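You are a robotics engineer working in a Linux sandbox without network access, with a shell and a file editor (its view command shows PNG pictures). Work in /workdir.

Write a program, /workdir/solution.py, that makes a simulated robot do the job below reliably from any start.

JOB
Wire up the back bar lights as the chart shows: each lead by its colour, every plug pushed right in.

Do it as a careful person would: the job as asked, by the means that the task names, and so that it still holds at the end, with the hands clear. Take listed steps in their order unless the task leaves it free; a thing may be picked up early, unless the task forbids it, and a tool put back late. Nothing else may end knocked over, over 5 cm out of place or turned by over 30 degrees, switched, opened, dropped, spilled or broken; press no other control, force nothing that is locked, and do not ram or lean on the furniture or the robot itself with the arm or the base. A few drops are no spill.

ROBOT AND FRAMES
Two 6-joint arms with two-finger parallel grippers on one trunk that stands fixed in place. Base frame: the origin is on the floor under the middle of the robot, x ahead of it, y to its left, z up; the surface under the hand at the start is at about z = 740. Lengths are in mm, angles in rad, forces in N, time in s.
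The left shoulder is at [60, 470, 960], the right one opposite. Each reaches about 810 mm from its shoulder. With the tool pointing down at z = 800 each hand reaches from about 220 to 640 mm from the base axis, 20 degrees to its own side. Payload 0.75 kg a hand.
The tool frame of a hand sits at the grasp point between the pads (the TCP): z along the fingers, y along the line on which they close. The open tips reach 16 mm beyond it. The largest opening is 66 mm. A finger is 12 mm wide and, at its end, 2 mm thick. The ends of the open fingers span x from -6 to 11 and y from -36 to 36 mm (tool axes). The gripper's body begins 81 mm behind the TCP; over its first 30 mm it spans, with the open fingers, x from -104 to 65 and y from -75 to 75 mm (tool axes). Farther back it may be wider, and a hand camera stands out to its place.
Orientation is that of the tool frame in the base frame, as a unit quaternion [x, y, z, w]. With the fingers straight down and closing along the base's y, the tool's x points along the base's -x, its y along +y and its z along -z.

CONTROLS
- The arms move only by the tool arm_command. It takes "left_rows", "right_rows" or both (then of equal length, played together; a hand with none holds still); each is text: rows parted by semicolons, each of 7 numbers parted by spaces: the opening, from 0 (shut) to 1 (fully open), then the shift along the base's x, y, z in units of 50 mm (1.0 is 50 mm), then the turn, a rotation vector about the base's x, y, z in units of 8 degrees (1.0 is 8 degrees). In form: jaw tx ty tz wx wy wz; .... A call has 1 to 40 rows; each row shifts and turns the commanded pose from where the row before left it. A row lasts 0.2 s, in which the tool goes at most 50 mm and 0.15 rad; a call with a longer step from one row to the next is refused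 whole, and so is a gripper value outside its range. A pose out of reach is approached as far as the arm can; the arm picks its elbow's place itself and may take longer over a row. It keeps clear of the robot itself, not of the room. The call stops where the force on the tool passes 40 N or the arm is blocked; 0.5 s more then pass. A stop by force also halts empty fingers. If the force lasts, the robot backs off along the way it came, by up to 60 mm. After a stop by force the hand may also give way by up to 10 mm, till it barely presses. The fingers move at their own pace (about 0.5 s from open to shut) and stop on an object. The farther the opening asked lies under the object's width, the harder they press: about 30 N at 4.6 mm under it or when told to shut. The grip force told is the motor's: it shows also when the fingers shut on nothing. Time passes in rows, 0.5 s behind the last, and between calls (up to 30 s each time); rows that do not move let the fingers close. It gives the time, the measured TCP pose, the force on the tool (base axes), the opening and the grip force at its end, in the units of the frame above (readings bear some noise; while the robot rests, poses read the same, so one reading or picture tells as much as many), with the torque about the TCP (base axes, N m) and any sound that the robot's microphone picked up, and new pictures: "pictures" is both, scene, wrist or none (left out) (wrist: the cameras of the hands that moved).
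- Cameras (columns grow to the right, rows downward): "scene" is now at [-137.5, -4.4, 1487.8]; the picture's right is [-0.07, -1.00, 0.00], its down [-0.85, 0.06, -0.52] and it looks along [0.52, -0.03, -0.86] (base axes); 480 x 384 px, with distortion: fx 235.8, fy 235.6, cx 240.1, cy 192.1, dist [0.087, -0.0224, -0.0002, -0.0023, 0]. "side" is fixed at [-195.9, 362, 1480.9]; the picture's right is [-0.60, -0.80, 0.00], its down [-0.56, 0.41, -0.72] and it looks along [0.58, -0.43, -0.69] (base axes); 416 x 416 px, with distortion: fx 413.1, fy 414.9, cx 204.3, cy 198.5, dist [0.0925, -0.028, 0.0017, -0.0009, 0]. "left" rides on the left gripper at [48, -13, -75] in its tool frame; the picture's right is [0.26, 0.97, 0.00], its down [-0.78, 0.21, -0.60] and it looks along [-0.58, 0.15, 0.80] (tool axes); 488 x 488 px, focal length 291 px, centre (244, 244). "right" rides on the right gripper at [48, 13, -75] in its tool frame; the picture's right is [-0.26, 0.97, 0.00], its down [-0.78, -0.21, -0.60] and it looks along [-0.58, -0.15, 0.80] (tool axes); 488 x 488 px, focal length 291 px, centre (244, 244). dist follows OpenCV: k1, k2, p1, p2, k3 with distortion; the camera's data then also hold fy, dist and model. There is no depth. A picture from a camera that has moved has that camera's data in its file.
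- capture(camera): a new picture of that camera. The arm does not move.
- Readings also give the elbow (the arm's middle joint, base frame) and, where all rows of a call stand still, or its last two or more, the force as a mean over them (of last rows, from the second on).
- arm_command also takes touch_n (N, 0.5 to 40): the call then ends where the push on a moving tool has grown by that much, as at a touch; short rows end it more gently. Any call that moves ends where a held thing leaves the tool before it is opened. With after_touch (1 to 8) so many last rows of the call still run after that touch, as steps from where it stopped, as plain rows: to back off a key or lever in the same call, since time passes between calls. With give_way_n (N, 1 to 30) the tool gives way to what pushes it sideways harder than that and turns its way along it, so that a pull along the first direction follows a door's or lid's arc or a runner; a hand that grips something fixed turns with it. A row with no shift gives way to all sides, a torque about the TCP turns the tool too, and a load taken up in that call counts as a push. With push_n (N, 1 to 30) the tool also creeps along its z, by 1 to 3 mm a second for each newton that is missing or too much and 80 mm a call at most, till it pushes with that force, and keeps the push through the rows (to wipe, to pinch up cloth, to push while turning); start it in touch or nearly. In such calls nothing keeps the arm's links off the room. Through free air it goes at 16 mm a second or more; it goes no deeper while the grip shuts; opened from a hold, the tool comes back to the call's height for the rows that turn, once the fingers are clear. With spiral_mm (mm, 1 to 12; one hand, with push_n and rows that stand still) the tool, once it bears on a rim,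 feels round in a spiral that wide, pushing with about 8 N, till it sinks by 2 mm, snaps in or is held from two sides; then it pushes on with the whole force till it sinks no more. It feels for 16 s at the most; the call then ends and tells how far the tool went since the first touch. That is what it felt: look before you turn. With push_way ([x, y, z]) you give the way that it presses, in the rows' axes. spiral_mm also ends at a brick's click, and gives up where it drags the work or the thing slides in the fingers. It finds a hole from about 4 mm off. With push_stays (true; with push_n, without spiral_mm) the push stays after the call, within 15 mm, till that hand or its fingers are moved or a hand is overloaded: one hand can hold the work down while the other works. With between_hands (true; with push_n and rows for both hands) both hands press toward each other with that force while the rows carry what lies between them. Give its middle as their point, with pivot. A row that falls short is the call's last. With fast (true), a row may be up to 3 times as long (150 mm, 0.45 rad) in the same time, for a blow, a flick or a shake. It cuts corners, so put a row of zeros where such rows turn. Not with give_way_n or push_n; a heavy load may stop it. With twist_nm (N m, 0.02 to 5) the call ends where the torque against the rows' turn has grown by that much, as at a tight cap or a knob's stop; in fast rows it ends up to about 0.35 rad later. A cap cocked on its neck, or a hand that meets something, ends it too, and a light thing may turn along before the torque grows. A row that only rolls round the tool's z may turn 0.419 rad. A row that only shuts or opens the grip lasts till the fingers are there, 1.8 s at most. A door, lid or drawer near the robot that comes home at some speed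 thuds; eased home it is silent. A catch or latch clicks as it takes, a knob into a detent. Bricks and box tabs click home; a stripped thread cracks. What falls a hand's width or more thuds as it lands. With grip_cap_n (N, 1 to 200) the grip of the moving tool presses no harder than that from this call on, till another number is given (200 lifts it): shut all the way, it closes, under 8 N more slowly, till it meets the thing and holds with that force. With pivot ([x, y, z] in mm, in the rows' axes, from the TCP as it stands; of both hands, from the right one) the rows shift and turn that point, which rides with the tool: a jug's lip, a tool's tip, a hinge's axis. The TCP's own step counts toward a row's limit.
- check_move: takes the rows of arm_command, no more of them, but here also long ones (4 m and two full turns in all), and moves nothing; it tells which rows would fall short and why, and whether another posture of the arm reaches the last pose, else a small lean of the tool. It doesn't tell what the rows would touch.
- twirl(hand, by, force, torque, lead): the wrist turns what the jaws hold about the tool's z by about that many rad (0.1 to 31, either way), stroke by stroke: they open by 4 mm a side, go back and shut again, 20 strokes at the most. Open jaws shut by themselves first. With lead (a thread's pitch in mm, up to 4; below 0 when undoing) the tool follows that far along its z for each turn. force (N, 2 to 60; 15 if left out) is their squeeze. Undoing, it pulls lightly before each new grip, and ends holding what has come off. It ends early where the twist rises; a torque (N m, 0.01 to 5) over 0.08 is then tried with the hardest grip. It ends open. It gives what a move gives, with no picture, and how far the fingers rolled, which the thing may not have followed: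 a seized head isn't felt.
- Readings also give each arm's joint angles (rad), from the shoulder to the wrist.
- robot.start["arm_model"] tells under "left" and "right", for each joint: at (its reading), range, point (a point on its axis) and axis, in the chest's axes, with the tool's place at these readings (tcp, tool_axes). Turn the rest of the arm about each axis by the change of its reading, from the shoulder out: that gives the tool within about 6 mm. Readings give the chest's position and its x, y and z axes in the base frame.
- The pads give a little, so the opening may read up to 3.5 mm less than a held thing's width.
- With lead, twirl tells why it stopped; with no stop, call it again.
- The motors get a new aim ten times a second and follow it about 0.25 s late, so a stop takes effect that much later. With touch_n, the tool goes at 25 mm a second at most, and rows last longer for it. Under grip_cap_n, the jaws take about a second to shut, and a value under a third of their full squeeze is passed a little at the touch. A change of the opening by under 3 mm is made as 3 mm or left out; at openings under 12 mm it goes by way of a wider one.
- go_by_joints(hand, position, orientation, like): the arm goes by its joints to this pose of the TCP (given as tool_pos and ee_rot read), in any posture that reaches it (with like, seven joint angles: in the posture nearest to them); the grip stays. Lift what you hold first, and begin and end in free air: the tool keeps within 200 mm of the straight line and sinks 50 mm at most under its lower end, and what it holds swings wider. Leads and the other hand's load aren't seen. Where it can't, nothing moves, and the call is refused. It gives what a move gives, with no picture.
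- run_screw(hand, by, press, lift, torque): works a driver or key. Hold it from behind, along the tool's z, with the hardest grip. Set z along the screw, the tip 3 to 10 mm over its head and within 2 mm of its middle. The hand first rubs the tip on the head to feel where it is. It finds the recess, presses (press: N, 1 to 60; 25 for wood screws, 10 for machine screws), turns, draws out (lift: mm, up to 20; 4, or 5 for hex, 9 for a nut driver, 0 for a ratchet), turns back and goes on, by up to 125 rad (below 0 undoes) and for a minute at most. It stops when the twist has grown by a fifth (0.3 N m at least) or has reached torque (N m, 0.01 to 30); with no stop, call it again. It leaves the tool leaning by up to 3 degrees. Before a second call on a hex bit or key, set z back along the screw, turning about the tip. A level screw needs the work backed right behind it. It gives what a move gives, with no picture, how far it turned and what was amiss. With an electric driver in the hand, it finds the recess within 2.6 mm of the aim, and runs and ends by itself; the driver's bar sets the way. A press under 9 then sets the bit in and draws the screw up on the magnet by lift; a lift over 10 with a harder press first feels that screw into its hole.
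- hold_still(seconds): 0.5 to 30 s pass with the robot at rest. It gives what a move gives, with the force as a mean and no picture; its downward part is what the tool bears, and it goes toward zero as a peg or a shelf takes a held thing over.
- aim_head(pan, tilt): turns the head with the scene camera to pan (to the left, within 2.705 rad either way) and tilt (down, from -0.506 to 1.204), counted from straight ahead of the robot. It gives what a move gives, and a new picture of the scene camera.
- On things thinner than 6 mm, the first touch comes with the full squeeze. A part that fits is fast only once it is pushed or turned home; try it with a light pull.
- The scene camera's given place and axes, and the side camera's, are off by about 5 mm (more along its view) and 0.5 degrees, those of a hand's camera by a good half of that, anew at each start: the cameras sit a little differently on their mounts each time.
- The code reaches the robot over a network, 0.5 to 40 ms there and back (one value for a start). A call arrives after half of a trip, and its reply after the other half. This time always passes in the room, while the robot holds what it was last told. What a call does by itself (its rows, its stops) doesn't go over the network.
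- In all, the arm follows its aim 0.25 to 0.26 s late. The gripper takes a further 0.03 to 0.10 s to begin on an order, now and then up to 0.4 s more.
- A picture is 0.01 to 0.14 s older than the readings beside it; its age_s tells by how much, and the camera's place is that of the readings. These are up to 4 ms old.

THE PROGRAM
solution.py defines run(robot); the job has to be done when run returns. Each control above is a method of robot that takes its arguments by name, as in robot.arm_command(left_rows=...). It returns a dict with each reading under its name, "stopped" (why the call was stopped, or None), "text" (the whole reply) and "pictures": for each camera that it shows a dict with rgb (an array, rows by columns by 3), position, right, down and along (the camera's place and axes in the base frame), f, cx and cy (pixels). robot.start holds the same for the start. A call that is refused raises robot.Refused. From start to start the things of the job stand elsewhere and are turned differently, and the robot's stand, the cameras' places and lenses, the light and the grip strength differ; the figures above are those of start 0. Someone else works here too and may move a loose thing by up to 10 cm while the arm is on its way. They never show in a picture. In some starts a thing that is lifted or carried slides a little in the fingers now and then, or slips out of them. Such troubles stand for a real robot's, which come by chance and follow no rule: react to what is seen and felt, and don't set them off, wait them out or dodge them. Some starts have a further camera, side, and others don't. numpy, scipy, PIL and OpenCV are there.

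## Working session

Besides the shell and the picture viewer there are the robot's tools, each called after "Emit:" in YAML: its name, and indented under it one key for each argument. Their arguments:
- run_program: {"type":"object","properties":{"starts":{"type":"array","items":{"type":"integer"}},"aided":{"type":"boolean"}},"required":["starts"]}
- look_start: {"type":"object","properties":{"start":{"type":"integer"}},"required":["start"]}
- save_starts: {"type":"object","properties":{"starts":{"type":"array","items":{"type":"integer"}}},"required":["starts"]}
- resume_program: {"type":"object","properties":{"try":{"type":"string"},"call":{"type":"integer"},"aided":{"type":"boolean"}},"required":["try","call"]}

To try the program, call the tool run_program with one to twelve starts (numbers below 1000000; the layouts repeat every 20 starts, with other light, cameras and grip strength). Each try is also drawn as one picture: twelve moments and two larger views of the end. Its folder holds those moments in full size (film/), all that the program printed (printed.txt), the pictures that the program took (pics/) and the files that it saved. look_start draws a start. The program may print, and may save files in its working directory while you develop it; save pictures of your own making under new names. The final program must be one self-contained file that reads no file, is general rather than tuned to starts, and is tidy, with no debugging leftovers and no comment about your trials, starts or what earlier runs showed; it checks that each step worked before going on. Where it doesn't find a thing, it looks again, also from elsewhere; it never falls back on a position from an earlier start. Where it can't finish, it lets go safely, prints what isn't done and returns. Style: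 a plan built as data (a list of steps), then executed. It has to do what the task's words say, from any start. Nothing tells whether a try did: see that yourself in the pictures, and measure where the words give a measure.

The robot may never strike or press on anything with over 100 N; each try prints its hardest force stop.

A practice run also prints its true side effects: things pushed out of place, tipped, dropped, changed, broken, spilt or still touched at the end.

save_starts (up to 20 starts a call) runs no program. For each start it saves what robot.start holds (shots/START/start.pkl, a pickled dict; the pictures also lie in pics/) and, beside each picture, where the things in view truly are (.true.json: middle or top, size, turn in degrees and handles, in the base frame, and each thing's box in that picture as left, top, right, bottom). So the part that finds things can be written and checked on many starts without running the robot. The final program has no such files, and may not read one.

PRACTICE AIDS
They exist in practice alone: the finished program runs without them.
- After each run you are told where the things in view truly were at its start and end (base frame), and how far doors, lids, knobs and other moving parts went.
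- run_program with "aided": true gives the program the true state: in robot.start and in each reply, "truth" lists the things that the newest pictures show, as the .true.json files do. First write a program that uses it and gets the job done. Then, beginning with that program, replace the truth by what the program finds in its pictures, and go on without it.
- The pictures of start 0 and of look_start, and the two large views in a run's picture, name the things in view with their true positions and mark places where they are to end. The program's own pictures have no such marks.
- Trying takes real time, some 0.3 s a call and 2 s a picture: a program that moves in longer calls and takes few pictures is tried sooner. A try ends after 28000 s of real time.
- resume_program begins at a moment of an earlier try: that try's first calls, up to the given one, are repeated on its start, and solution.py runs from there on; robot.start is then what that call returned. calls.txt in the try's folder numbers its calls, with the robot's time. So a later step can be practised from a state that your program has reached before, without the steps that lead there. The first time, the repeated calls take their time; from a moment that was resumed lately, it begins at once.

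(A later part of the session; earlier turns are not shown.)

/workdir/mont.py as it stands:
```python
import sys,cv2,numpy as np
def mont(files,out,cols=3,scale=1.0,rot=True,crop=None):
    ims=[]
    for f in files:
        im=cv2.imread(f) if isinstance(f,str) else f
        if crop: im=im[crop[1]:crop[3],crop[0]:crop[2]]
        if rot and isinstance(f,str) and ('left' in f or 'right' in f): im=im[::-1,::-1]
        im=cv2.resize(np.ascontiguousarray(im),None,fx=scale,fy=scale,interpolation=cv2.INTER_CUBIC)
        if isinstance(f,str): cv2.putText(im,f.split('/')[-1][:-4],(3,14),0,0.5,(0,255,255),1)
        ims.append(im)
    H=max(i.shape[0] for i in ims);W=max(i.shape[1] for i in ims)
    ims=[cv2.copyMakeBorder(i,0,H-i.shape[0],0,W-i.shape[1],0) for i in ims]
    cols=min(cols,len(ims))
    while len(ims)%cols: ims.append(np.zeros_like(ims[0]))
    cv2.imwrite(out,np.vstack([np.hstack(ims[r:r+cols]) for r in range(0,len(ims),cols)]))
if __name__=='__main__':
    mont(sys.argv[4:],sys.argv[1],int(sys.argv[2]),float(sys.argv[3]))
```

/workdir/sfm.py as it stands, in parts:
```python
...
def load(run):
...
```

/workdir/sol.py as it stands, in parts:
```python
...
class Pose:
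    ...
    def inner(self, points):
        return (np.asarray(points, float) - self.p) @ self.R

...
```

```bash
cd /workdir; cat src/p2_board.py; cat dev.py; cat fing.py
```

```text
# ---------------------------------------------------------------- the board
# The board's frame: origin on the table under the middle of the row of front faces,
# x into the sockets, y to the left.

DECK_Z, SOCKET_Z, LID_Z = 14.0, 30.0, 54.0

# name: middle y, width, depth, colour, shade of its print against the housing
DEVICES = {
    "power pack": (332.5, 110, 70, (45, 43, 40), 1),
    "dimmer": (192.5, 100, 70, (205, 205, 198), -1),
    "splitter": (12.5, 190, 60, (115, 120, 128), 1),
    "shelf light": (-152.5, 70, 70, (170, 170, 172), -1),
    "menu light": (-252.5, 70, 70, (185, 140, 30), -1),
    "till light": (-352.5, 70, 70, (25, 70, 50), 1),
}
LAMP_X, LAMP_RADIUS, LAMP_Z = 42.0, 24.0, 106.0

# name: device, y, the housing's shade between the hole (0) and its ring (1)
SOCKETS = {
    "power pack OUT": ("power pack", 307.5, 0.0),
    "dimmer IN": ("dimmer", 218.5, 1.0),
    "dimmer OUT": ("dimmer", 166.5, 1.0),
    "splitter IN": ("splitter", 81.5, 0.55),
    "splitter A": ("splitter", 35.5, 0.55),
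    "splitter B": ("splitter", -10.5, 0.55),
    "splitter C": ("splitter", -56.5, 0.55),
    "shelf light": ("shelf light", -152.5, 1.0),
    "menu light": ("menu light", -252.5, 0.6),
    "till light": ("till light", -352.5, 0.15),
}

# device, face, text, middle y, middle z (front) or x (lid), width, height
LABELS = [
    ("power pack", "front", "OUT", 307.5, 45.5, 31.0, 10.5),
    ("dimmer", "front", "IN", 218.5, 45.5, 13.8, 10.5),
    ("dimmer", "front", "OUT", 166.5, 45.5, 31.0, 10.5),
    ("splitter", "front", "IN", 81.5, 45.5, 13.8, 10.5),
    ("splitter", "front", "A", 35.5, 45.5, 10.5, 10.5),
    ("splitter", "front", "B", -10.5, 45.5, 9.3, 10.5),
    ("splitter", "front", "C", -56.5, 45.5, 10.0, 10.5),
    ("shelf light", "front", "SHELF", -152.5, 45.5, 40.2, 9.0),
    ("menu light", "front", "MENU", -252.5, 45.5, 39.2, 9.3),
    ("till light", "front", "TILL", -352.5, 45.5, 32.2, 10.7),
    ("power pack", "lid", "OUT", 307.5, 8.5, 34.2, 11.7),
    ("dimmer", "lid", "IN", 218.5, 8.5, 15.0, 11.5),
    ("dimmer", "lid", "OUT", 166.5, 8.5, 33.2, 11.5),
    ("splitter", "lid", "IN", 81.5, 7.0, 12.8, 10.0),
    ("splitter", "lid", "A", 35.5, 7.0, 9.8, 10.0),
    ("splitter", "lid", "B", -10.5, 7.0, 8.8, 10.0),
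    ("splitter", "lid", "C", -56.5, 7.0, 9.5, 10.0),
    ("shelf light", "lid", "SHELF", -152.5, 8.5, 40.2, 9.0),
    ("menu light", "lid", "MENU", -252.5, 8.5, 39.2, 9.3),
    ("till light", "lid", "TILL", -352.5, 8.5, 35.7, 12.0),
    ("dimmer", "lid", "DIMMER", 192.5, 57.0, 83.5, 14.0),
    ("splitter", "lid", "SPLITTER", 12.5, 48.5, 95.0, 13.5),
]

# Bold capitals 72 high: the advance, then the strokes' middle lines as x, y, x, y, ...
GLYPHS = {
    "A": (72, [7, 0, 36, 70, 64, 0], [17, 22, 55, 22]),
    "B": (72, [14, 37, 46, 37, 57, 32, 60, 21, 56, 10, 45, 6, 14, 6, 14, 66, 44, 66, 54, 62,
               56, 52, 53, 42, 46, 37]),
    "C": (72, [61, 51, 53, 63, 38, 67, 22, 62, 13, 48, 12, 30, 18, 12, 29, 5, 44, 5, 55, 11,
               61, 23]),
    "D": (72, [14, 6, 14, 66, 42, 66, 54, 59, 60, 44, 60, 28, 54, 13, 42, 6, 14, 6]),
    "E": (67, [61, 66, 14, 66, 14, 6, 62, 6], [14, 37, 58, 37]),
    "F": (61, [57, 66, 14, 66, 14, 0], [14, 35, 54, 35]),
    "H": (72, [14, 0, 14, 72], [58, 0, 58, 72], [14, 37, 58, 37]),
    "I": (28, [14, 0, 14, 72]),
    "L": (61, [14, 72, 14, 6, 58, 6]),
    "M": (83, [13, 0, 13, 72], [18, 70, 42, 2, 65, 70], [70, 72, 70, 0]),
    "N": (72, [13, 0, 13, 72], [17, 68, 55, 4], [59, 0, 59, 72]),
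    "O": (78, [39, 67, 24, 63, 14, 51, 11, 36, 14, 20, 24, 8, 39, 5, 54, 8, 64, 20, 67, 36,
               64, 51, 54, 63, 39, 67]),
    "P": (67, [14, 0, 14, 66, 42, 66, 53, 60, 56, 49, 53, 38, 42, 32, 14, 32]),
    "R": (72, [14, 0, 14, 66, 45, 66, 56, 61, 59, 50, 55, 39, 44, 34, 14, 34], [41, 33, 62, 0]),
    "S": (67, [54, 52, 48, 63, 33, 67, 18, 63, 12, 53, 17, 43, 34, 37, 51, 31, 56, 20, 50, 8,
               34, 5, 18, 9, 10, 21]),
    "T": (61, [2, 66, 59, 66], [30, 66, 30, 0]),
    "U": (72, [14, 72, 14, 24, 19, 10, 29, 5, 43, 5, 53, 10, 58, 24, 58, 72]),
}


def lettering(text):
    """A word's ink, cut to its edges."""
    ink = np.zeros((73, sum(GLYPHS[letter][0] for letter in text)), np.uint8)
    left = 0
    for letter in text:
        advance, *strokes = GLYPHS[letter]
        for stroke in strokes:
            line = np.reshape(stroke, (-1, 2)) * [1, -1] + [left, 72]
            cv2.polylines(ink, [line.astype(np.int32)], False, 255, 13)
        left += advance
    used = np.nonzero(ink.any(0))[0]
    return ink[:, used[0]:used[-1] + 1].astype(np.float32) / 255


def shifted_correlation(image, valid, pattern):
    """The normalised correlation of a pattern with the valid part of an image at each
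    shift, and the share of the pattern's contrast that lies on that part."""
    def correlate(a, b):
        return cv2.matchTemplate(a, b, cv2.TM_CCORR)
    valid = valid.astype(np.float32)
    image = (image - image[valid > 0].mean()) * valid
    pattern = pattern - pattern.mean()
    ones = np.ones_like(pattern)
    count = np.maximum(correlate(valid, ones), 1)
    sum_i, sum_p = correlate(image, ones), correlate(valid, pattern)
    var_i = correlate(image * image, ones) - sum_i ** 2 / count
    var_p = correlate(valid, pattern * pattern) - sum_p ** 2 / count
    both = correlate(image, pattern) - sum_i * sum_p / count
    return (both / np.sqrt(np.maximum(var_i, count) * np.maximum(var_p, 1e-3)),
            var_p / (pattern * pattern).sum())


def peak_of(score):
    """The highest point of a map as (column, row), between its cells; None at its rim."""
    row, column = np.unravel_index(np.argmax(score), score.shape)
    if not (0 < row < score.shape[0] - 1 and 0 < column < score.shape[1] - 1):
        return None
    def between(a, b, c):
        return 0.5 * (a - c) / min(a - 2 * b + c, -1e-9)
    return np.array([column + between(*score[row, column - 1:column + 2]),
                     row + between(*score[row - 1:row + 2, column])])


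class Mark:
    """A printed word or a socket on one face of a device, and how it looks from ahead."""

    CELL = 1 / 3

    def __init__(self, name, face, y, height, pattern):
        self.name, self.pattern = name, cv2.GaussianBlur(pattern, (0, 0), 1.0)
        self.is_socket = name in SOCKETS
        self.across = -EY
        self.down, self.normal = (-EZ, -EX) if face == "front" else (-EX, EZ)
        self.middle = np.array([0, y, height] if face == "front" else [height, y, LID_Z], float)

    @classmethod
    def label(cls, device, face, text, y, height, width, size):
        fine = cv2.resize(lettering(text), (round(width * 12), round(size * 12)))
        shape = np.array([round(size / cls.CELL) + 8, round(width / cls.CELL) + 12])
        pad = shape * 4 - fine.shape
        fine = np.pad(fine, [(n // 2, n - n // 2) for n in pad])
        pattern = cv2.resize(fine, tuple(shape[::-1]), interpolation=cv2.INTER_AREA)
        return cls(f"{device}, {face}: {text}", face, y, height, pattern * DEVICES[device][4])

    @classmethod
    def socket(cls, name):
        _, y, shade = SOCKETS[name]
        radius = np.hypot(*np.mgrid[-16:17, -16:17]) * cls.CELL
        pattern = np.interp(radius, [2.7, 3.0, 3.5, 3.8], [0, 1, 1, shade])
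        return cls(name, "front", y, SOCKET_Z, pattern.astype(np.float32))

    def find(self, view, grey, board, reach, share):
        """Looks for the mark within reach (mm) of where it should be, with at least that
        share of it in sight. Gives a point of it, that point's pixel and the match."""
        sight = board.inner(view.pose.p) - self.middle
        distance = np.linalg.norm(sight)
        facing = sight @ self.normal / distance
        pixel = view.project(board.outer(self.middle))
        if facing < 0.3 or distance > 520 * np.sqrt(facing) or np.abs(pixel - 244).max() > 300:
            return None
        rim = np.ceil(np.array([reach, reach / facing]) / self.CELL).astype(int) + 1
        size = np.array(self.pattern.shape[::-1])
        steps = np.array([self.across, self.down]) * self.CELL
        corner = self.middle - ((size - 1) / 2 + rim) @ steps
        image, valid = view.sample(board.outer(grid(corner, *steps, *(size + 2 * rim))), grey)
        if valid.sum() < 200:
            return None
        score, seen = shifted_correlation(image, valid, self.pattern)
        least = 0.7 if self.is_socket else max(share, min(0.8, 700 / self.pattern.size))
        peak = peak_of(score * np.clip((seen - least) * 20 + 1, 0, 1))
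        if peak is None:
            return None
        column, row = np.round(peak).astype(int)
        if score[row, column] < 0.62 or seen[row - 1:row + 2, column - 1:column + 2].min() < least:
            return None
        used = np.argwhere(valid[row:row + size[1], column:column + size[0]]).mean(0)[::-1]
        point = self.middle + (used - (size - 1) / 2) @ steps
        return point, view.project(board.outer(point + (peak - rim) @ steps)), score[row, column]


MARKS = [Mark.label(*label) for label in LABELS] + [Mark.socket(name) for name in SOCKETS]


def opponent(rgb):
    """Brightness and two colour differences, on a scale that the exposure only shifts."""
    r, g, b = np.moveaxis(np.log(np.asarray(rgb, np.float32) + 15), -1, 0)
    return np.stack([(r + g + b) / 3, 2 * (r - g), 1.5 * ((r + g) / 2 - b)], -1)


def find_board(view):
    """The board's pose, from a distant view of its row of housings, and the match."""
    cell = 3.0
    pattern = np.full((30, 276, 3), (140, 122, 95), np.float32)
    for y, width, depth, colour, _ in DEVICES.values():
        columns = slice(round(138 - (y + width / 2) / cell), round(138 - (y - width / 2) / cell))
        pattern[round(22 - min(depth, 66) / cell):22, columns] = colour
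        pattern[22:29, columns] = np.multiply(colour, 0.7)
    pattern = cv2.GaussianBlur(opponent(pattern), (0, 0), 1.0)
    colours = opponent(view.rgb)
    best = (-1.0, None)
    for yaw in np.radians(np.arange(-30, 30.1, 0.5)):
        frame = Pose([0, 0, TABLE_Z], turn(EZ * yaw))
        image, _ = view.sample(frame.outer(grid([850, 750, LID_Z], -EY * cell, -EX * cell, 500, 190)),
                               colours)
        score = cv2.matchTemplate(image, pattern, cv2.TM_CCOEFF_NORMED)
        peak = peak_of(score)
        if peak is not None and score.max() > best[0]:
            origin = [850 - (peak[1] + 21.5) * cell, 750 - (peak[0] + 137.5) * cell, 0]
            best = (float(score.max()), Pose(frame.outer(origin), frame.R))
    return best[1], best[0]


import numpy as np, pickle, os, time
from kin import *
def trot(yaw,pitch=0.0,roll=0.0):
    return (Rot.from_euler('z',yaw,degrees=True)*Rot.from_euler('x',roll,degrees=True)*Rot.from_euler('y',-pitch,degrees=True)*Rot.from_quat([0,1,0,0])).as_matrix()
class Dev:
    def __init__(s,robot,start=None):
        s.robot=robot; s.r=robot.start; s.LOG=[]
        s.start=robot.start if start is None else start
        s.cmd={h:[np.array(robot.start[h+'_tool_pos']),Rot.from_quat(robot.start[h+'_ee_rot']).as_matrix()] for h in('left','right')}
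        s.A={h:Arm(s.start,h) for h in s.cmd}
        s.jaw={h:1.0 for h in s.cmd}
    def pose(s,h): return np.array(s.r[h+'_tool_pos']),Rot.from_quat(s.r[h+'_ee_rot']).as_matrix()
    def go(s,h,p,R=None,jaw=None,pics='wrist',step=40,still=2,tag='',n=None,**kw):
        cmd=s.cmd
        p=np.array(p,float)
        if R is None: R=cmd[h][1]
        if jaw is None: jaw=s.jaw[h]
        s.jaw[h]=jaw
        if s.A[h].ik(p,R)[1]>1: print('unreachable',h,p); return None
        d=p-cmd[h][0]; w=logm(R@cmd[h][1].T)
        n=n or int(max(1,np.ceil(np.linalg.norm(d)/step),np.ceil(np.linalg.norm(w)/0.13)))
        rows=[[jaw,*(d/n/50),*(np.degrees(w)/n/8)]]*n+[[jaw,0,0,0,0,0,0]]*still
        t=time.time()
        r=s.robot.arm_command(**{h+'_rows':';'.join(' '.join(f'{x:.5f}' for x in row) for row in rows)},pictures=pics,**kw)
        cmd[h]=[p,R]
        e=np.degrees(logm(Rot.from_quat(r[h+'_ee_rot']).as_matrix()@R.T))
        extra=[l for l in r['text'].split('\n') if not l.startswith(('left_','right_','time','chest','head')) and 'joints allow' not in l]
        print(len(s.LOG),tag,h,'cmd',np.round(p,1),'err',np.round(np.array(r[h+'_tool_pos'])-p,1),np.round(e,1),'F',r[h+'_ft_force'],'w',r[h+'_width'],r['stopped'] or '',extra or '')
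        s.LOG.append(dict(h=h,p=p,R=R,r=r,tag=tag)); s.r=r
        return r
    def save(s): pickle.dump((s.start,s.LOG),open('log.pkl','wb'))
from sol import *
import pickle
from scipy.optimize import least_squares,minimize
np.set_printoptions(precision=2,suppress=True,linewidth=170)
def mk(r,h):
    v=View(r['pictures'][h]);t=Pose(r[h+'_tool_pos'],Rotation.from_quat(r[h+'_ee_rot']).as_matrix())
    v.pose=t.inverse()*v.pose;v.w=r[h+'_width'];v.h=h;v.g=np.log(v.rgb.mean(2)+15);return v
G=[]
st,L=pickle.load(open('runs/005_start13/log.pkl','rb'))
for h in HANDS: G.append([mk(l['r'],h) for l in L if l['tag']=='jaw' and l['h']==h and l['r'][h+'_width']>25][:4])
JA=[[mk(l['r'],h) for l in L if l['tag']=='jaw' and l['h']==h] for h in HANDS]
for i in range(20):
    st=pickle.load(open(f'shots/{i}/start.pkl','rb'))
    for h in HANDS: G.append([mk(st,h)])
NOM={h:Pose(np.mean([g[0].pose.p for g in G if g[0].h==h],0),Rotation.from_matrix([g[0].pose.R for g in G if g[0].h==h]).mean().as_matrix()) for h in HANDS}
for h in HANDS: print(h,NOM[h].p,np.round(NOM[h].R.T,4).tolist(),np.std([g[0].pose.p for g in G if g[0].h==h],0))
def edges(m):
    xa,xb,ta,xc,xd,yd,zt,yc,y0,za=m
    return [((xa,y0,za),(xb,y0,zt),.2,.8),((xb,y0,zt),(xc,yc,-40),.05,.9),((xa,y0+ta,za),(xd,yd,-20),.05,.8)]
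def pts(m,w):
    P=[];Q=[];In=[]
    for s in(1,-1):
        for a,b,t0,t1 in edges(m):
            a=np.array(a,float);b=np.array(b,float)
            for t in np.linspace(t0,t1,10):
                f=lambda p:np.array([p[0],s*(w/2+p[1]),p[2]])
                P.append(f(a+(b-a)*t));Q.append(f(a+(b-a)*(t+.01)));In.append(f([3,2,0]))
    return np.array(P),np.array(Q),np.array(In)
def cam(h,x): return Pose(NOM[h].p+x[:3],turn(x[3:6])@NOM[h].R)
def meas(v,c,m,rg):
    P,Q,In=pts(m,v.w);u=v.project(P,c);t=unit(v.project(Q,c)-u);n=t[:,::-1]*[1,-1];n*=np.sign(((u-v.project(In,c))*n).sum(1))[:,None]
    s=np.arange(-rg,rg+.1,.5);uv=(u[:,None]+n[:,None]*s[None,:,None]).astype(np.float32)
    pr=cv2.remap(cv2.GaussianBlur(v.rgb.mean(2),(0,0),0.8),uv,None,cv2.INTER_LINEAR)
    d=(pr[:,2:]-pr[:,:-2]);lo=np.minimum.accumulate(pr,1)[:,:-2]
    dark=np.maximum.accumulate(pr,1)[:,np.maximum(np.arange(d.shape[1])-4,0)]<75
    d=d*dark;k=np.clip(d.argmax(1),1,d.shape[1]-2);i=np.arange(len(k));a,b,cc=d[i,k-1],d[i,k],d[i,k+1]
    o=s[k+1]+.25*(a-cc)/np.minimum(a-2*b+cc,-1e-6)
    ok=(b>8)&(u>3).all(1)&(u<485).all(1)&(np.abs(o)<rg)
    return u+n*o[:,None],n,ok
m0=np.array([10.5,-1,1.,-11,20,9,16.,2,0,16]);m=m0.copy();X=np.zeros((len(G),6))
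for rg in (16,14,12,8,6,4,3,3):
    X[np.abs(X[:,:3]).max(1)>6]=0
    M=[[meas(v,cam(v.h,x),m,rg) for v in g] for g,x in zip(G,X)]
    def rs(g,Mg,x,m): return np.concatenate([((v.project(pts(m,v.w)[0],cam(v.h,x))-u)*n).sum(1)*ok for v,(u,n,ok) in zip(g,Mg)])
    for it in range(4):
        n=10+6*len(G);H=np.zeros((n,n));b=np.zeros(n);E=[]
        for k,(g,Mg) in enumerate(zip(G,M)):
            z=np.r_[m,X[k]];r=rs(g,Mg,X[k],m);E.append(r)
            J=np.array([(rs(g,Mg,(z+d)[10:],(z+d)[:10])-r)/1e-4 for d in np.eye(16)*1e-4]).T
            w=1/(1+(r/(rg/8))**2)/0.5**2;ix=np.r_[0:10,10+6*k:16+6*k];H[np.ix_(ix,ix)]+=J.T@(J*w[:,None]);b[ix]+=J.T@(w*r)
        pw=np.r_[np.full(10,1e-1),np.tile([1/1.5**2]*3+[1/.004**2]*3,len(G))];z=np.r_[m-m0,X.ravel()]
        d=-np.linalg.solve(H+np.diag(pw),b+pw*z);m=m+d[:10];X=X+d[10:].reshape(-1,6)
    E=np.concatenate(E);print(rg,m,np.median(np.abs(E[E!=0])),(E!=0).mean())
print(X.mean(0),X.std(0)*[1,1,1,57,57,57]);print(X[:2]*[1,1,1,57,57,57])
pickle.dump((m,[[ (v.rgb,v.w,cam(v.h,X[k])) for v in JA[k]] for k in range(2)]),open('v/fing.pkl','wb'))

from mont import mont
ims=[]
for k in (0,1,2,3,4,5,6,7,8,9):
  for v in G[k][:1]+G[k][3:]:
    im=cv2.resize(np.uint8(255*(v.rgb[130:290,110:380,::-1]/255)**0.6),None,fx=2,fy=2,interpolation=cv2.INTER_CUBIC)
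    for u in v.project(pts(m,v.w)[0],cam(v.h,X[k])): cv2.circle(im,(int((u[0]-110+.5)*2*4),int((u[1]-130+.5)*2*4)),4,(0,0,255),-1,cv2.LINE_AA,2)
    ims.append(im)
mont(ims,'v/a.png',3)
```

```bash
cd /workdir; python3 mont.py v/a.png 2 1.4 start0/pics/000_scene.png start0/pics/000_side.png start0/pics/000_left.png start0/pics/000_right.png; cat mont.py; cat kfit.py; python3 -c "
import json;d=json.load(open('shots/0/pics/000_scene.true.json'));print(json.dumps(d)[:2500])"
```

```text
import sys,cv2,numpy as np
def mont(files,out,cols=3,scale=1.0,rot=True,crop=None):
    ims=[]
    for f in files:
        im=cv2.imread(f) if isinstance(f,str) else f
        if crop: im=im[crop[1]:crop[3],crop[0]:crop[2]]
        if rot and isinstance(f,str) and ('left' in f or 'right' in f): im=im[::-1,::-1]
        im=cv2.resize(np.ascontiguousarray(im),None,fx=scale,fy=scale,interpolation=cv2.INTER_CUBIC)
        if isinstance(f,str): cv2.putText(im,f.split('/')[-1][:-4],(3,14),0,0.5,(0,255,255),1)
        ims.append(im)
    H=max(i.shape[0] for i in ims);W=max(i.shape[1] for i in ims)
    ims=[cv2.copyMakeBorder(i,0,H-i.shape[0],0,W-i.shape[1],0) for i in ims]
    cols=min(cols,len(ims))
    while len(ims)%cols: ims.append(np.zeros_like(ims[0]))
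    cv2.imwrite(out,np.vstack([np.hstack(ims[r:r+cols]) for r in range(0,len(ims),cols)]))
if __name__=='__main__':
    mont(sys.argv[4:],sys.argv[1],int(sys.argv[2]),float(sys.argv[3]))
from sfm import *
from scipy.optimize import least_squares
np.set_printoptions(precision=2,suppress=True,linewidth=170)
def prep(run):
    st,V=load(run);C,R,X,obs,en=pickle.load(open(run+'/sfm.pkl','rb'))
    cnt=np.bincount(obs[0][en<1],minlength=len(V))
    good=np.bincount(obs[1][en<0.7],minlength=len(X))>=4
    P=X[good&(X[:,0]<440)&(np.abs(X[:,2]-740)<25)&(X[:,0]>230)]
    for th in (20,5,2,1,0.7,0.5):
        if th==20: m=np.ones(len(P),bool)
        else: m=np.abs(np.c_[P[:,:2],np.ones(len(P))]@co-P[:,2])<th
        co=np.linalg.lstsq(np.c_[P[m,:2],np.ones(m.sum())],P[m,2],rcond=None)[0]
    n=np.r_[-co[:2],1];n/=np.linalg.norm(n);G=rodr(np.cross(n,[0,0,1]));o=np.array([400,0,co@[400,0,1]])
    print('plane',co*[57.3,57.3,1],o,m.sum(),len(P))
    tr=lambda x:(x-o)@G.T+[400,0,740]
    C=tr(C);X=tr(X);R=G@R
    A={h:Arm(st,h) for h in('left','right')}
    for k,v in enumerate(V):
        h=v['h'];r=v['r'];v['ct']=C[k];v['Rt']=R[k];v['cnt']=cnt[k]
        v['p']=np.array(r[h+'_tool_pos']);v['Rp']=Rot.from_quat(r[h+'_ee_rot']).as_matrix()
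        v['q']=A[h].ik(v['p'],v['Rp'],np.array(r[h+'_joint angles'])[IDX])[0]
        v['F']=np.array(r[h+'_ft_force']);v['M']=np.array(r[h+'_moment'])
    return st,V,A,X[good]
def grav(a,q):
    p,R,P,Ax=a.fk(q,True)
    ms=[((P[1]+P[2])/2,1.2,1),((P[2]+P[3])/2,0.9,2),((P[3]+P[4])/2,0.4,3),(P[5],0.3,4),(p-R[:,2]*110,0.7,5)]
    return np.array([sum(Ax[j]@np.cross(c-P[j],[0,0,-9.81*m])/1000 for c,m,l in ms if l>=j) for j in range(6)])
if __name__=='__main__':
  for run in sys.argv[1:]:
    st,V,A,X=prep(run)
    U=[v for v in V if v['tag']=='sfm' and v['cnt']>45 and v['F'][2]<7 and v['r'][v['h']+'_width']>66]
    for v in U: v['g']=grav(A[v['h']],v['q']); v['fk']=A[v['h']].fk(v['q'])
    def res(x,use,out=False):
        G=rodr(np.array([0,0,x[0]]));E=[]
        for v in U:
            y=x[4:28] if v['h']=='left' else x[28:52]
            p,R=A[v['h']].fk(v['q']+y[:6]+use*(y[12:18]*v['g']+y[18:24]*np.tanh(v['g']/0.1)))
            p0,R0=v['fk']
            c=p+R@(R0.T@(v['c']-p0)+y[6:9]);Rc=R@rodr(y[9:12])@R0.T@v['R']
            ct=(G@(v['ct']-[400,0,740]))*(1+x[3])+[400+x[1],x[2],740]
            E.append(np.r_[ct-c,np.degrees(logm(G@v['Rt']@Rc.T))*4])
        if out: return np.array(E)
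        pr=np.r_[[0.1]*6,[3]*3,[0.006]*3,[0.05]*6,[0.02]*6]
        return np.r_[np.ravel(E),x[4:28]/pr,x[28:52]/pr]
    for use in (0,1):
        s=least_squares(res,np.zeros(52),args=(use,),x_scale='jac',max_nfev=8);x=s.x
        E=res(x,use,True);print(run,use,len(U),'rms',E.std(0)/[1,1,1,4,4,4],'gauge',x[:4]*[57.3,1,1,100])
        for y in (x[4:28],x[28:52]): print('  off',np.degrees(y[:6]),'cam',y[6:9],np.degrees(y[9:12]),'comp',np.degrees(y[12:18]),'bl',np.degrees(y[18:24]))
    pickle.dump((x,),open(run+'/kfit.pkl','wb'))
    for v in U[::9]: print(v['h'],v['p'],v['ct']-v['c'],np.degrees(logm(v['Rt']@v['R'].T)),v['g'])
{"time_s": 0.0, "things": [{"name": "black lead", "centre": [349.0, 128.0, 743.0], "corners": [[349.0, 12.0, 746.0], [349.0, 12.0, 746.0], [351.0, 244.0, 746.0], [351.0, 244.0, 746.0]], "top_z": 747.0, "box": [164, 182, 227, 186]}, {"name": "black plug", "centre": [351.0, 265.0, 746.0], "size": [13.0, 13.0, 46.0], "yaw": -1.0, "tilt": 90, "foot_top_z": [739.0, 754.0], "box": [151, 184, 164, 187]}, {"name": "black plug", "centre": [349.0, -9.0, 746.0], "size": [13.0, 13.0, 46.0], "yaw": 0.0, "tilt": 90, "foot_top_z": [739.0, 754.0], "box": [227, 181, 239, 184]}, {"name": "white lead", "centre": [394.0, -218.0, 743.0], "corners": [[404.0, -333.0, 746.0], [404.0, -333.0, 746.0], [385.0, -102.0, 746.0], [385.0, -102.0, 746.0]], "top_z": 747.0, "box": [259, 166, 318, 174]}, {"name": "white plug", "centre": [383.0, -82.0, 746.0], "size": [13.0, 13.0, 46.0], "yaw": 4.0, "tilt": 90, "foot_top_z": [739.0, 754.0], "box": [246, 172, 259, 176]}, {"name": "white plug", "centre": [406.0, -354.0, 746.0], "size": [13.0, 13.0, 46.0], "yaw": 5.0, "tilt": 90, "foot_top_z": [739.0, 754.0], "box": [318, 164, 329, 168]}, {"name": "red lead", "centre": [357.0, -103.0, 743.0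], "corners": [[320.0, -316.0, 746.0], [395.0, 110.0, 746.0], [395.0, 110.0, 746.0], [320.0, -316.0, 746.0]], "top_z": 747.0, "box": [201, 173, 318, 186]}, {"name": "red plug", "centre": [398.0, 130.0, 746.0], "size": [13.0, 13.0, 46.0], "yaw": -15.0, "tilt": 90, "foot_top_z": [740.0, 753.0], "box": [190, 171, 202, 175]}, {"name": "red plug", "centre": [316.0, -336.0, 746.0], "size": [13.0, 13.0, 46.0], "yaw": -6.0, "tilt": 90, "foot_top_z": [740.0, 753.0], "box": [318, 184, 330, 188]}, {"name": "blue lead", "centre": [270.0, 21.0, 743.0], "corners": [[266.0, -209.0, 746.0], [266.0, -209.0, 746.0], [228.0, 252.0, 746.0], [228.0, 252.0, 746.0]], "top_z": 747.0, "box": [157, 194, 290, 217]}, {"name": "blue plug", "centre": [224.0, 273.0, 746.0], "size": [13.0, 13.0, 46.0], "yaw": -142.0, "tilt": 90, "foot_top_z": [740.0, 753.0], "box": [143, 215, 157, 219]}, {"name": "blue plug", "centre": [256.0, -227.0, 746.0], "size": [13.0, 13.0, 46.0], "yaw": -25.0, "tilt": 90, "foot_top_z": [740.0, 753.0], "box": [290, 199, 304, 204]}, {"name": "yellow lead", "centre": [289.0, 74.0, 743.0], "corners": [[289.0, -101.0, 747.0], [289.0, -101.0, 747.0], [280.0, 250.0, 746.0], [280.0, 250.0, 746.0]], "top_z": 747.0, "box": [160, 194, 259, 203]}, {"name": "yellow plug", "centre": [279.0, 271.0, 746.0], "size": [13.0, 13.0, 46.0]
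```

View /workdir/v/a.png

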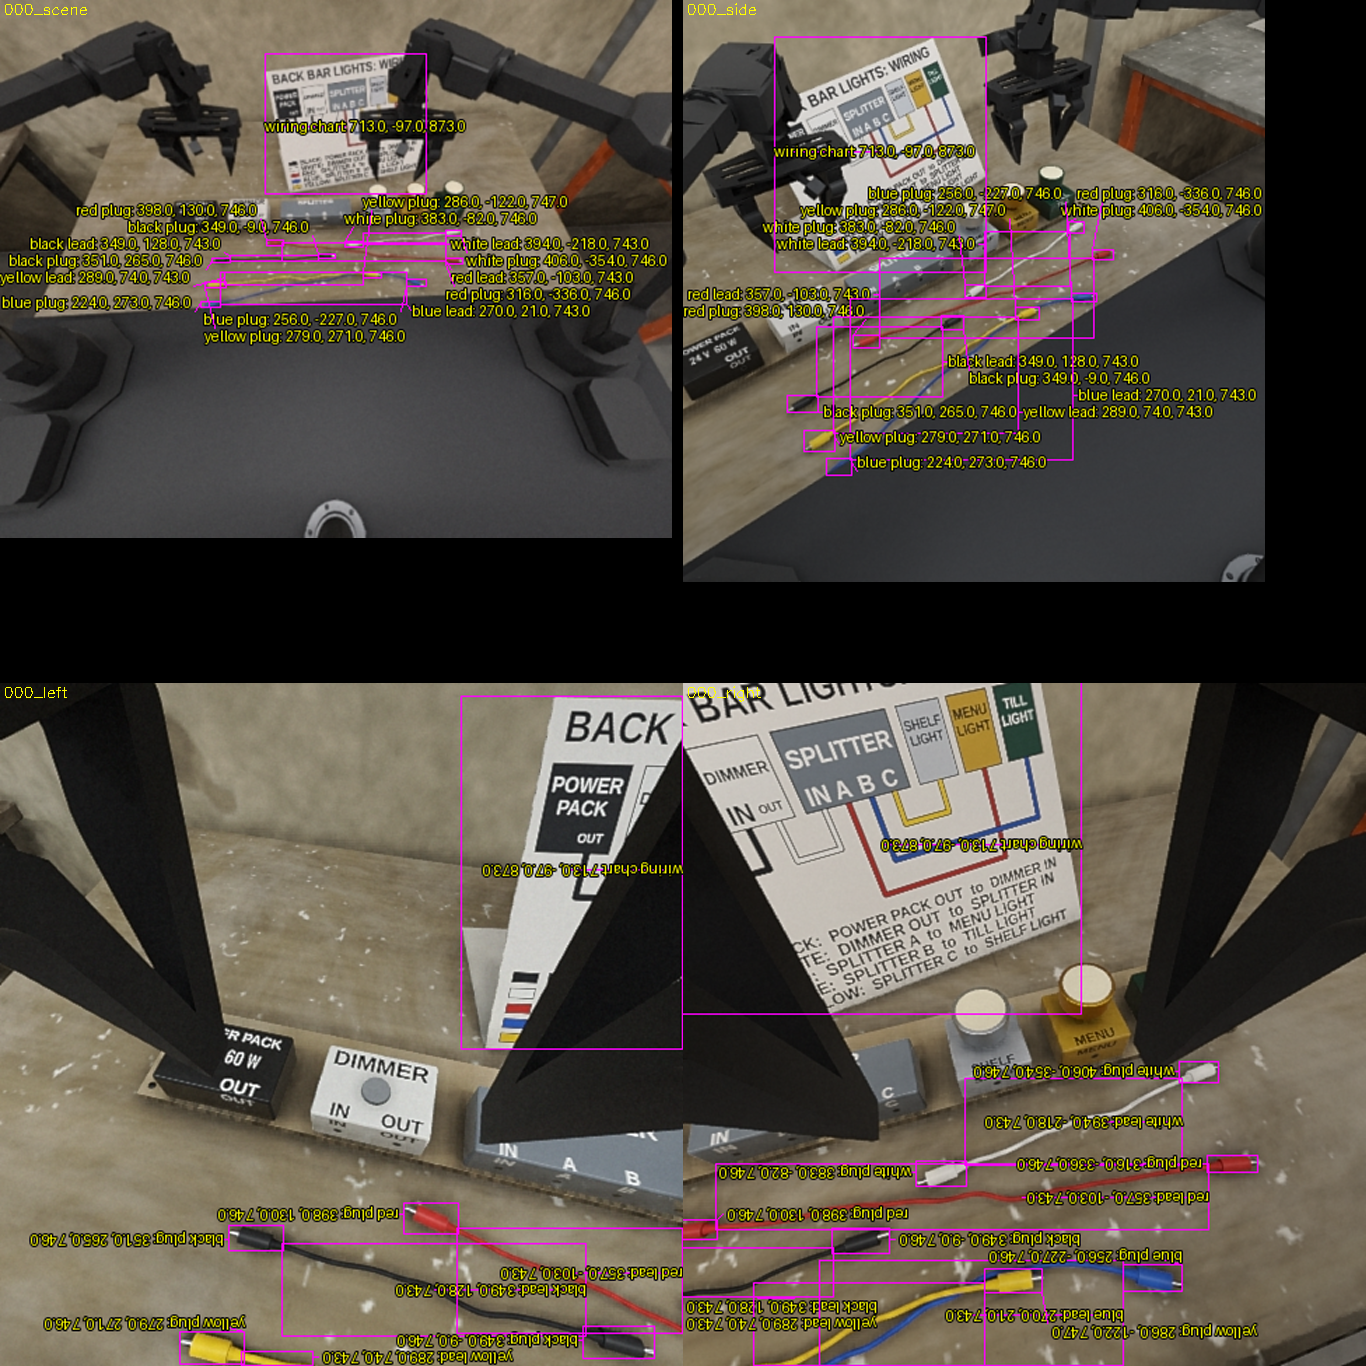

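```bash
cd /workdir; cat > hull.py <<'E'
from sol import *
import pickle
from mont import mont
m,JA=pickle.load(open('v/fing.pkl','rb'))
print([[round(w,1) for _,w,_ in J] for J in JA])
HULL=np.array([(9,0,16.1),(-.8,0,16.1),(9,2.4,16.1),(-.8,2.4,16.1),(-21,5.5,-40),(-21,20,-40),(17,17.5,-20),(30,0,-40),(30,20,-40),(30,20,-60),(30,0,-60),(-26,6,-60),(-26,20,-60)],float)
ims=[]
for k,J in enumerate(JA):
  for rgb,w,c in [J[0],J[len(J)//2],J[-3]]:
    im=cv2.resize(np.uint8(255*(rgb[:,:,::-1]/255)**0.5),None,fx=1.3,fy=1.3)
    for s in (1,-1):
        P=HULL.copy();P[:,1]=s*(w/2+P[:,1]);l=c.inner(P);u=l[:,:2]/np.maximum(l[:,2:],1)*290.8+243.5
        cv2.polylines(im,[cv2.convexHull(np.int32(u*1.3))],True,(0,0,255),1)
    ims.append(np.ascontiguousarray(im[::-1,::-1]))
mont(ims,'v/a.png',3)
E
python3 hull.py
```

```text
[[66.0, 50.1, 39.9, 30.0, 20.1, 12.9, 0.0, 66.0], [66.0, 50.1, 39.9, 30.0, 20.1, 12.9, 0.0, 66.0]]
```

View /workdir/v/a.png

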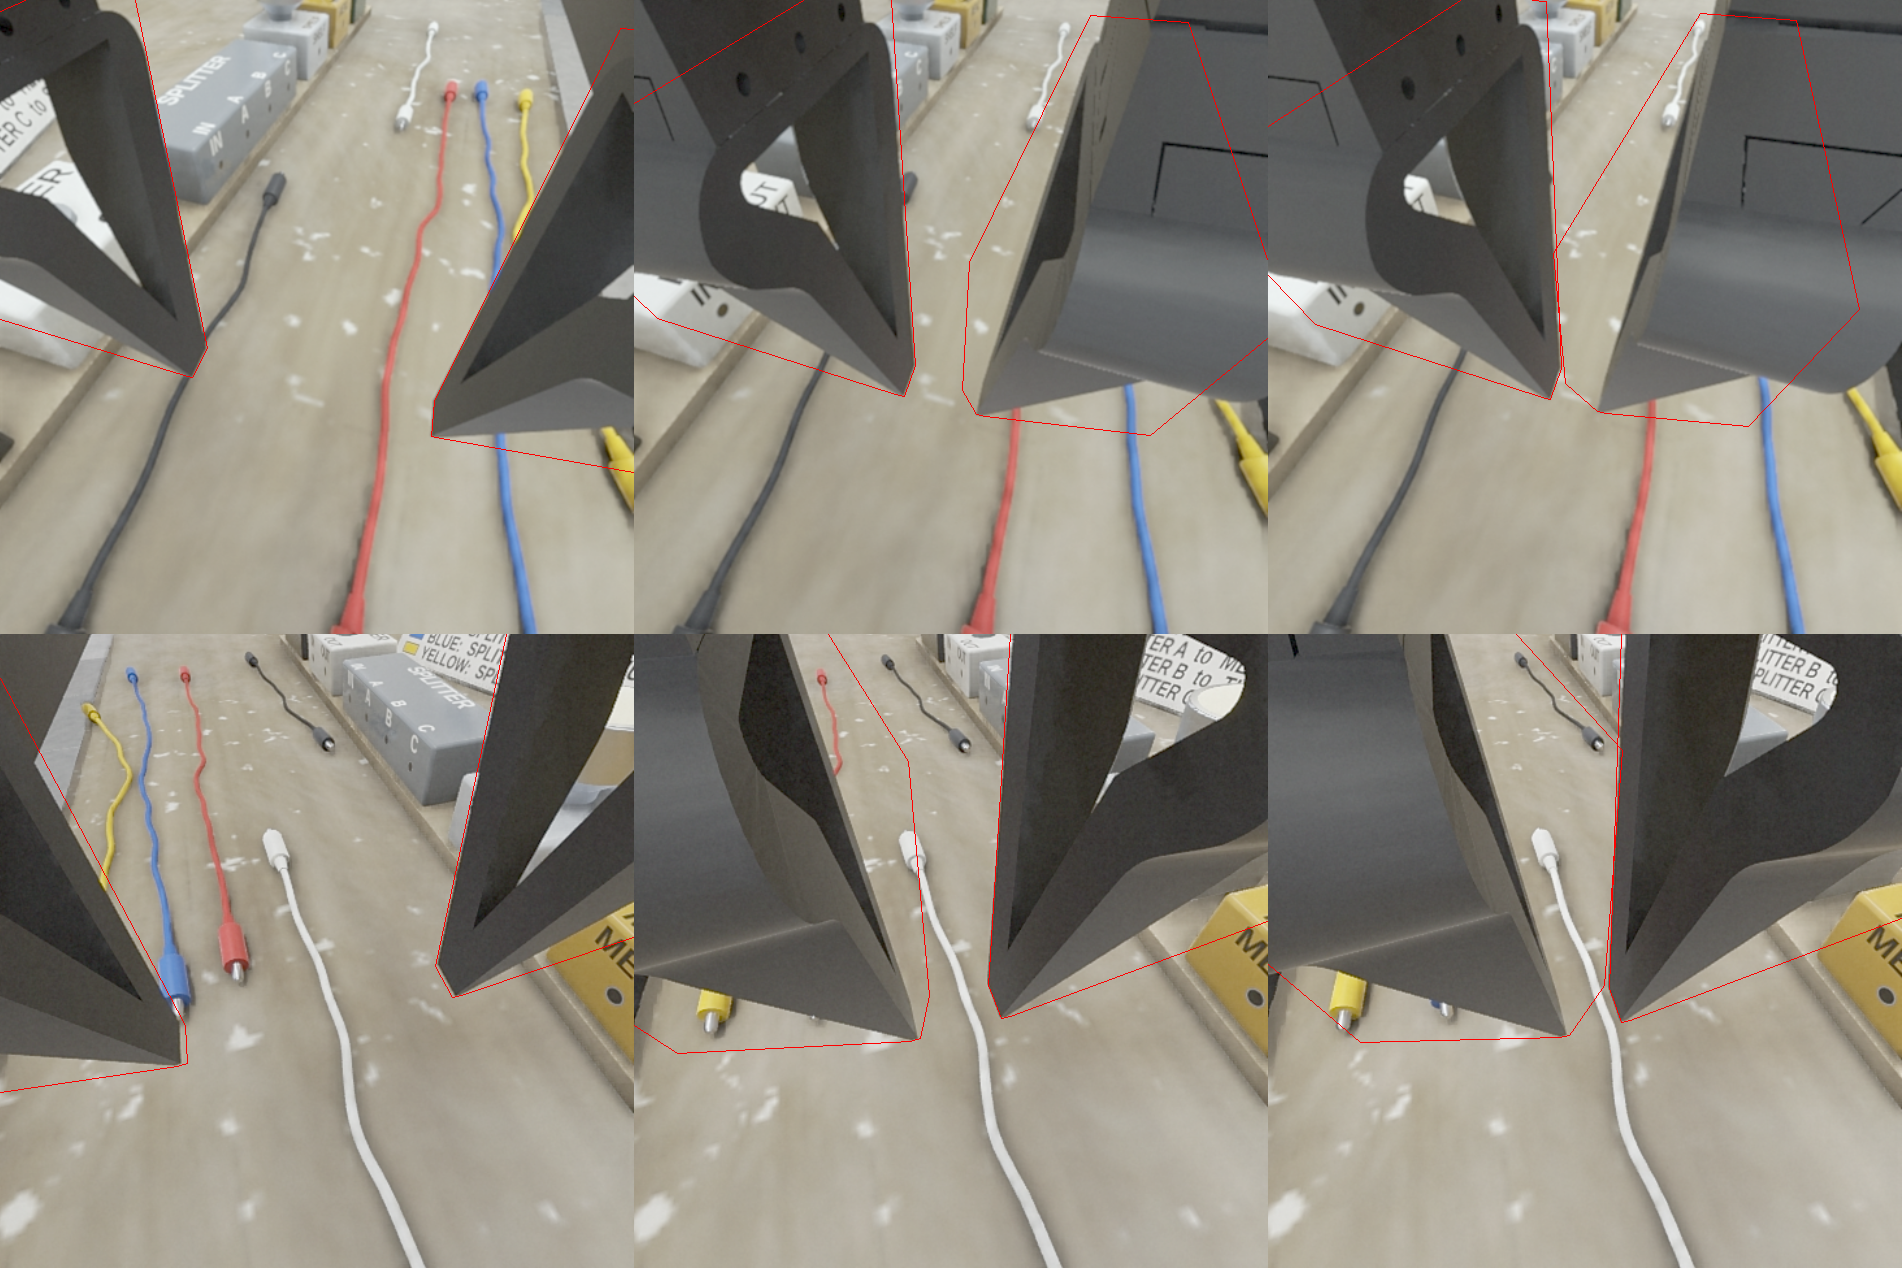

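```bash
cd /workdir; sed -i 's/^HULL=.*/HULL=np.array([(9,0,16.1),(-.8,0,16.1),(9,2.4,16.1),(-.8,2.4,16.1),(-21,5.5,-40),(17,17.5,-20),(28,4.5,-40),(28,22,-40),(28,8,-60),(30,32,-62),(-26,7,-60),(-26,30,-60)],float)/' hull.py; python3 hull.py
```

```text
[[66.0, 50.1, 39.9, 30.0, 20.1, 12.9, 0.0, 66.0], [66.0, 50.1, 39.9, 30.0, 20.1, 12.9, 0.0, 66.0]]
```

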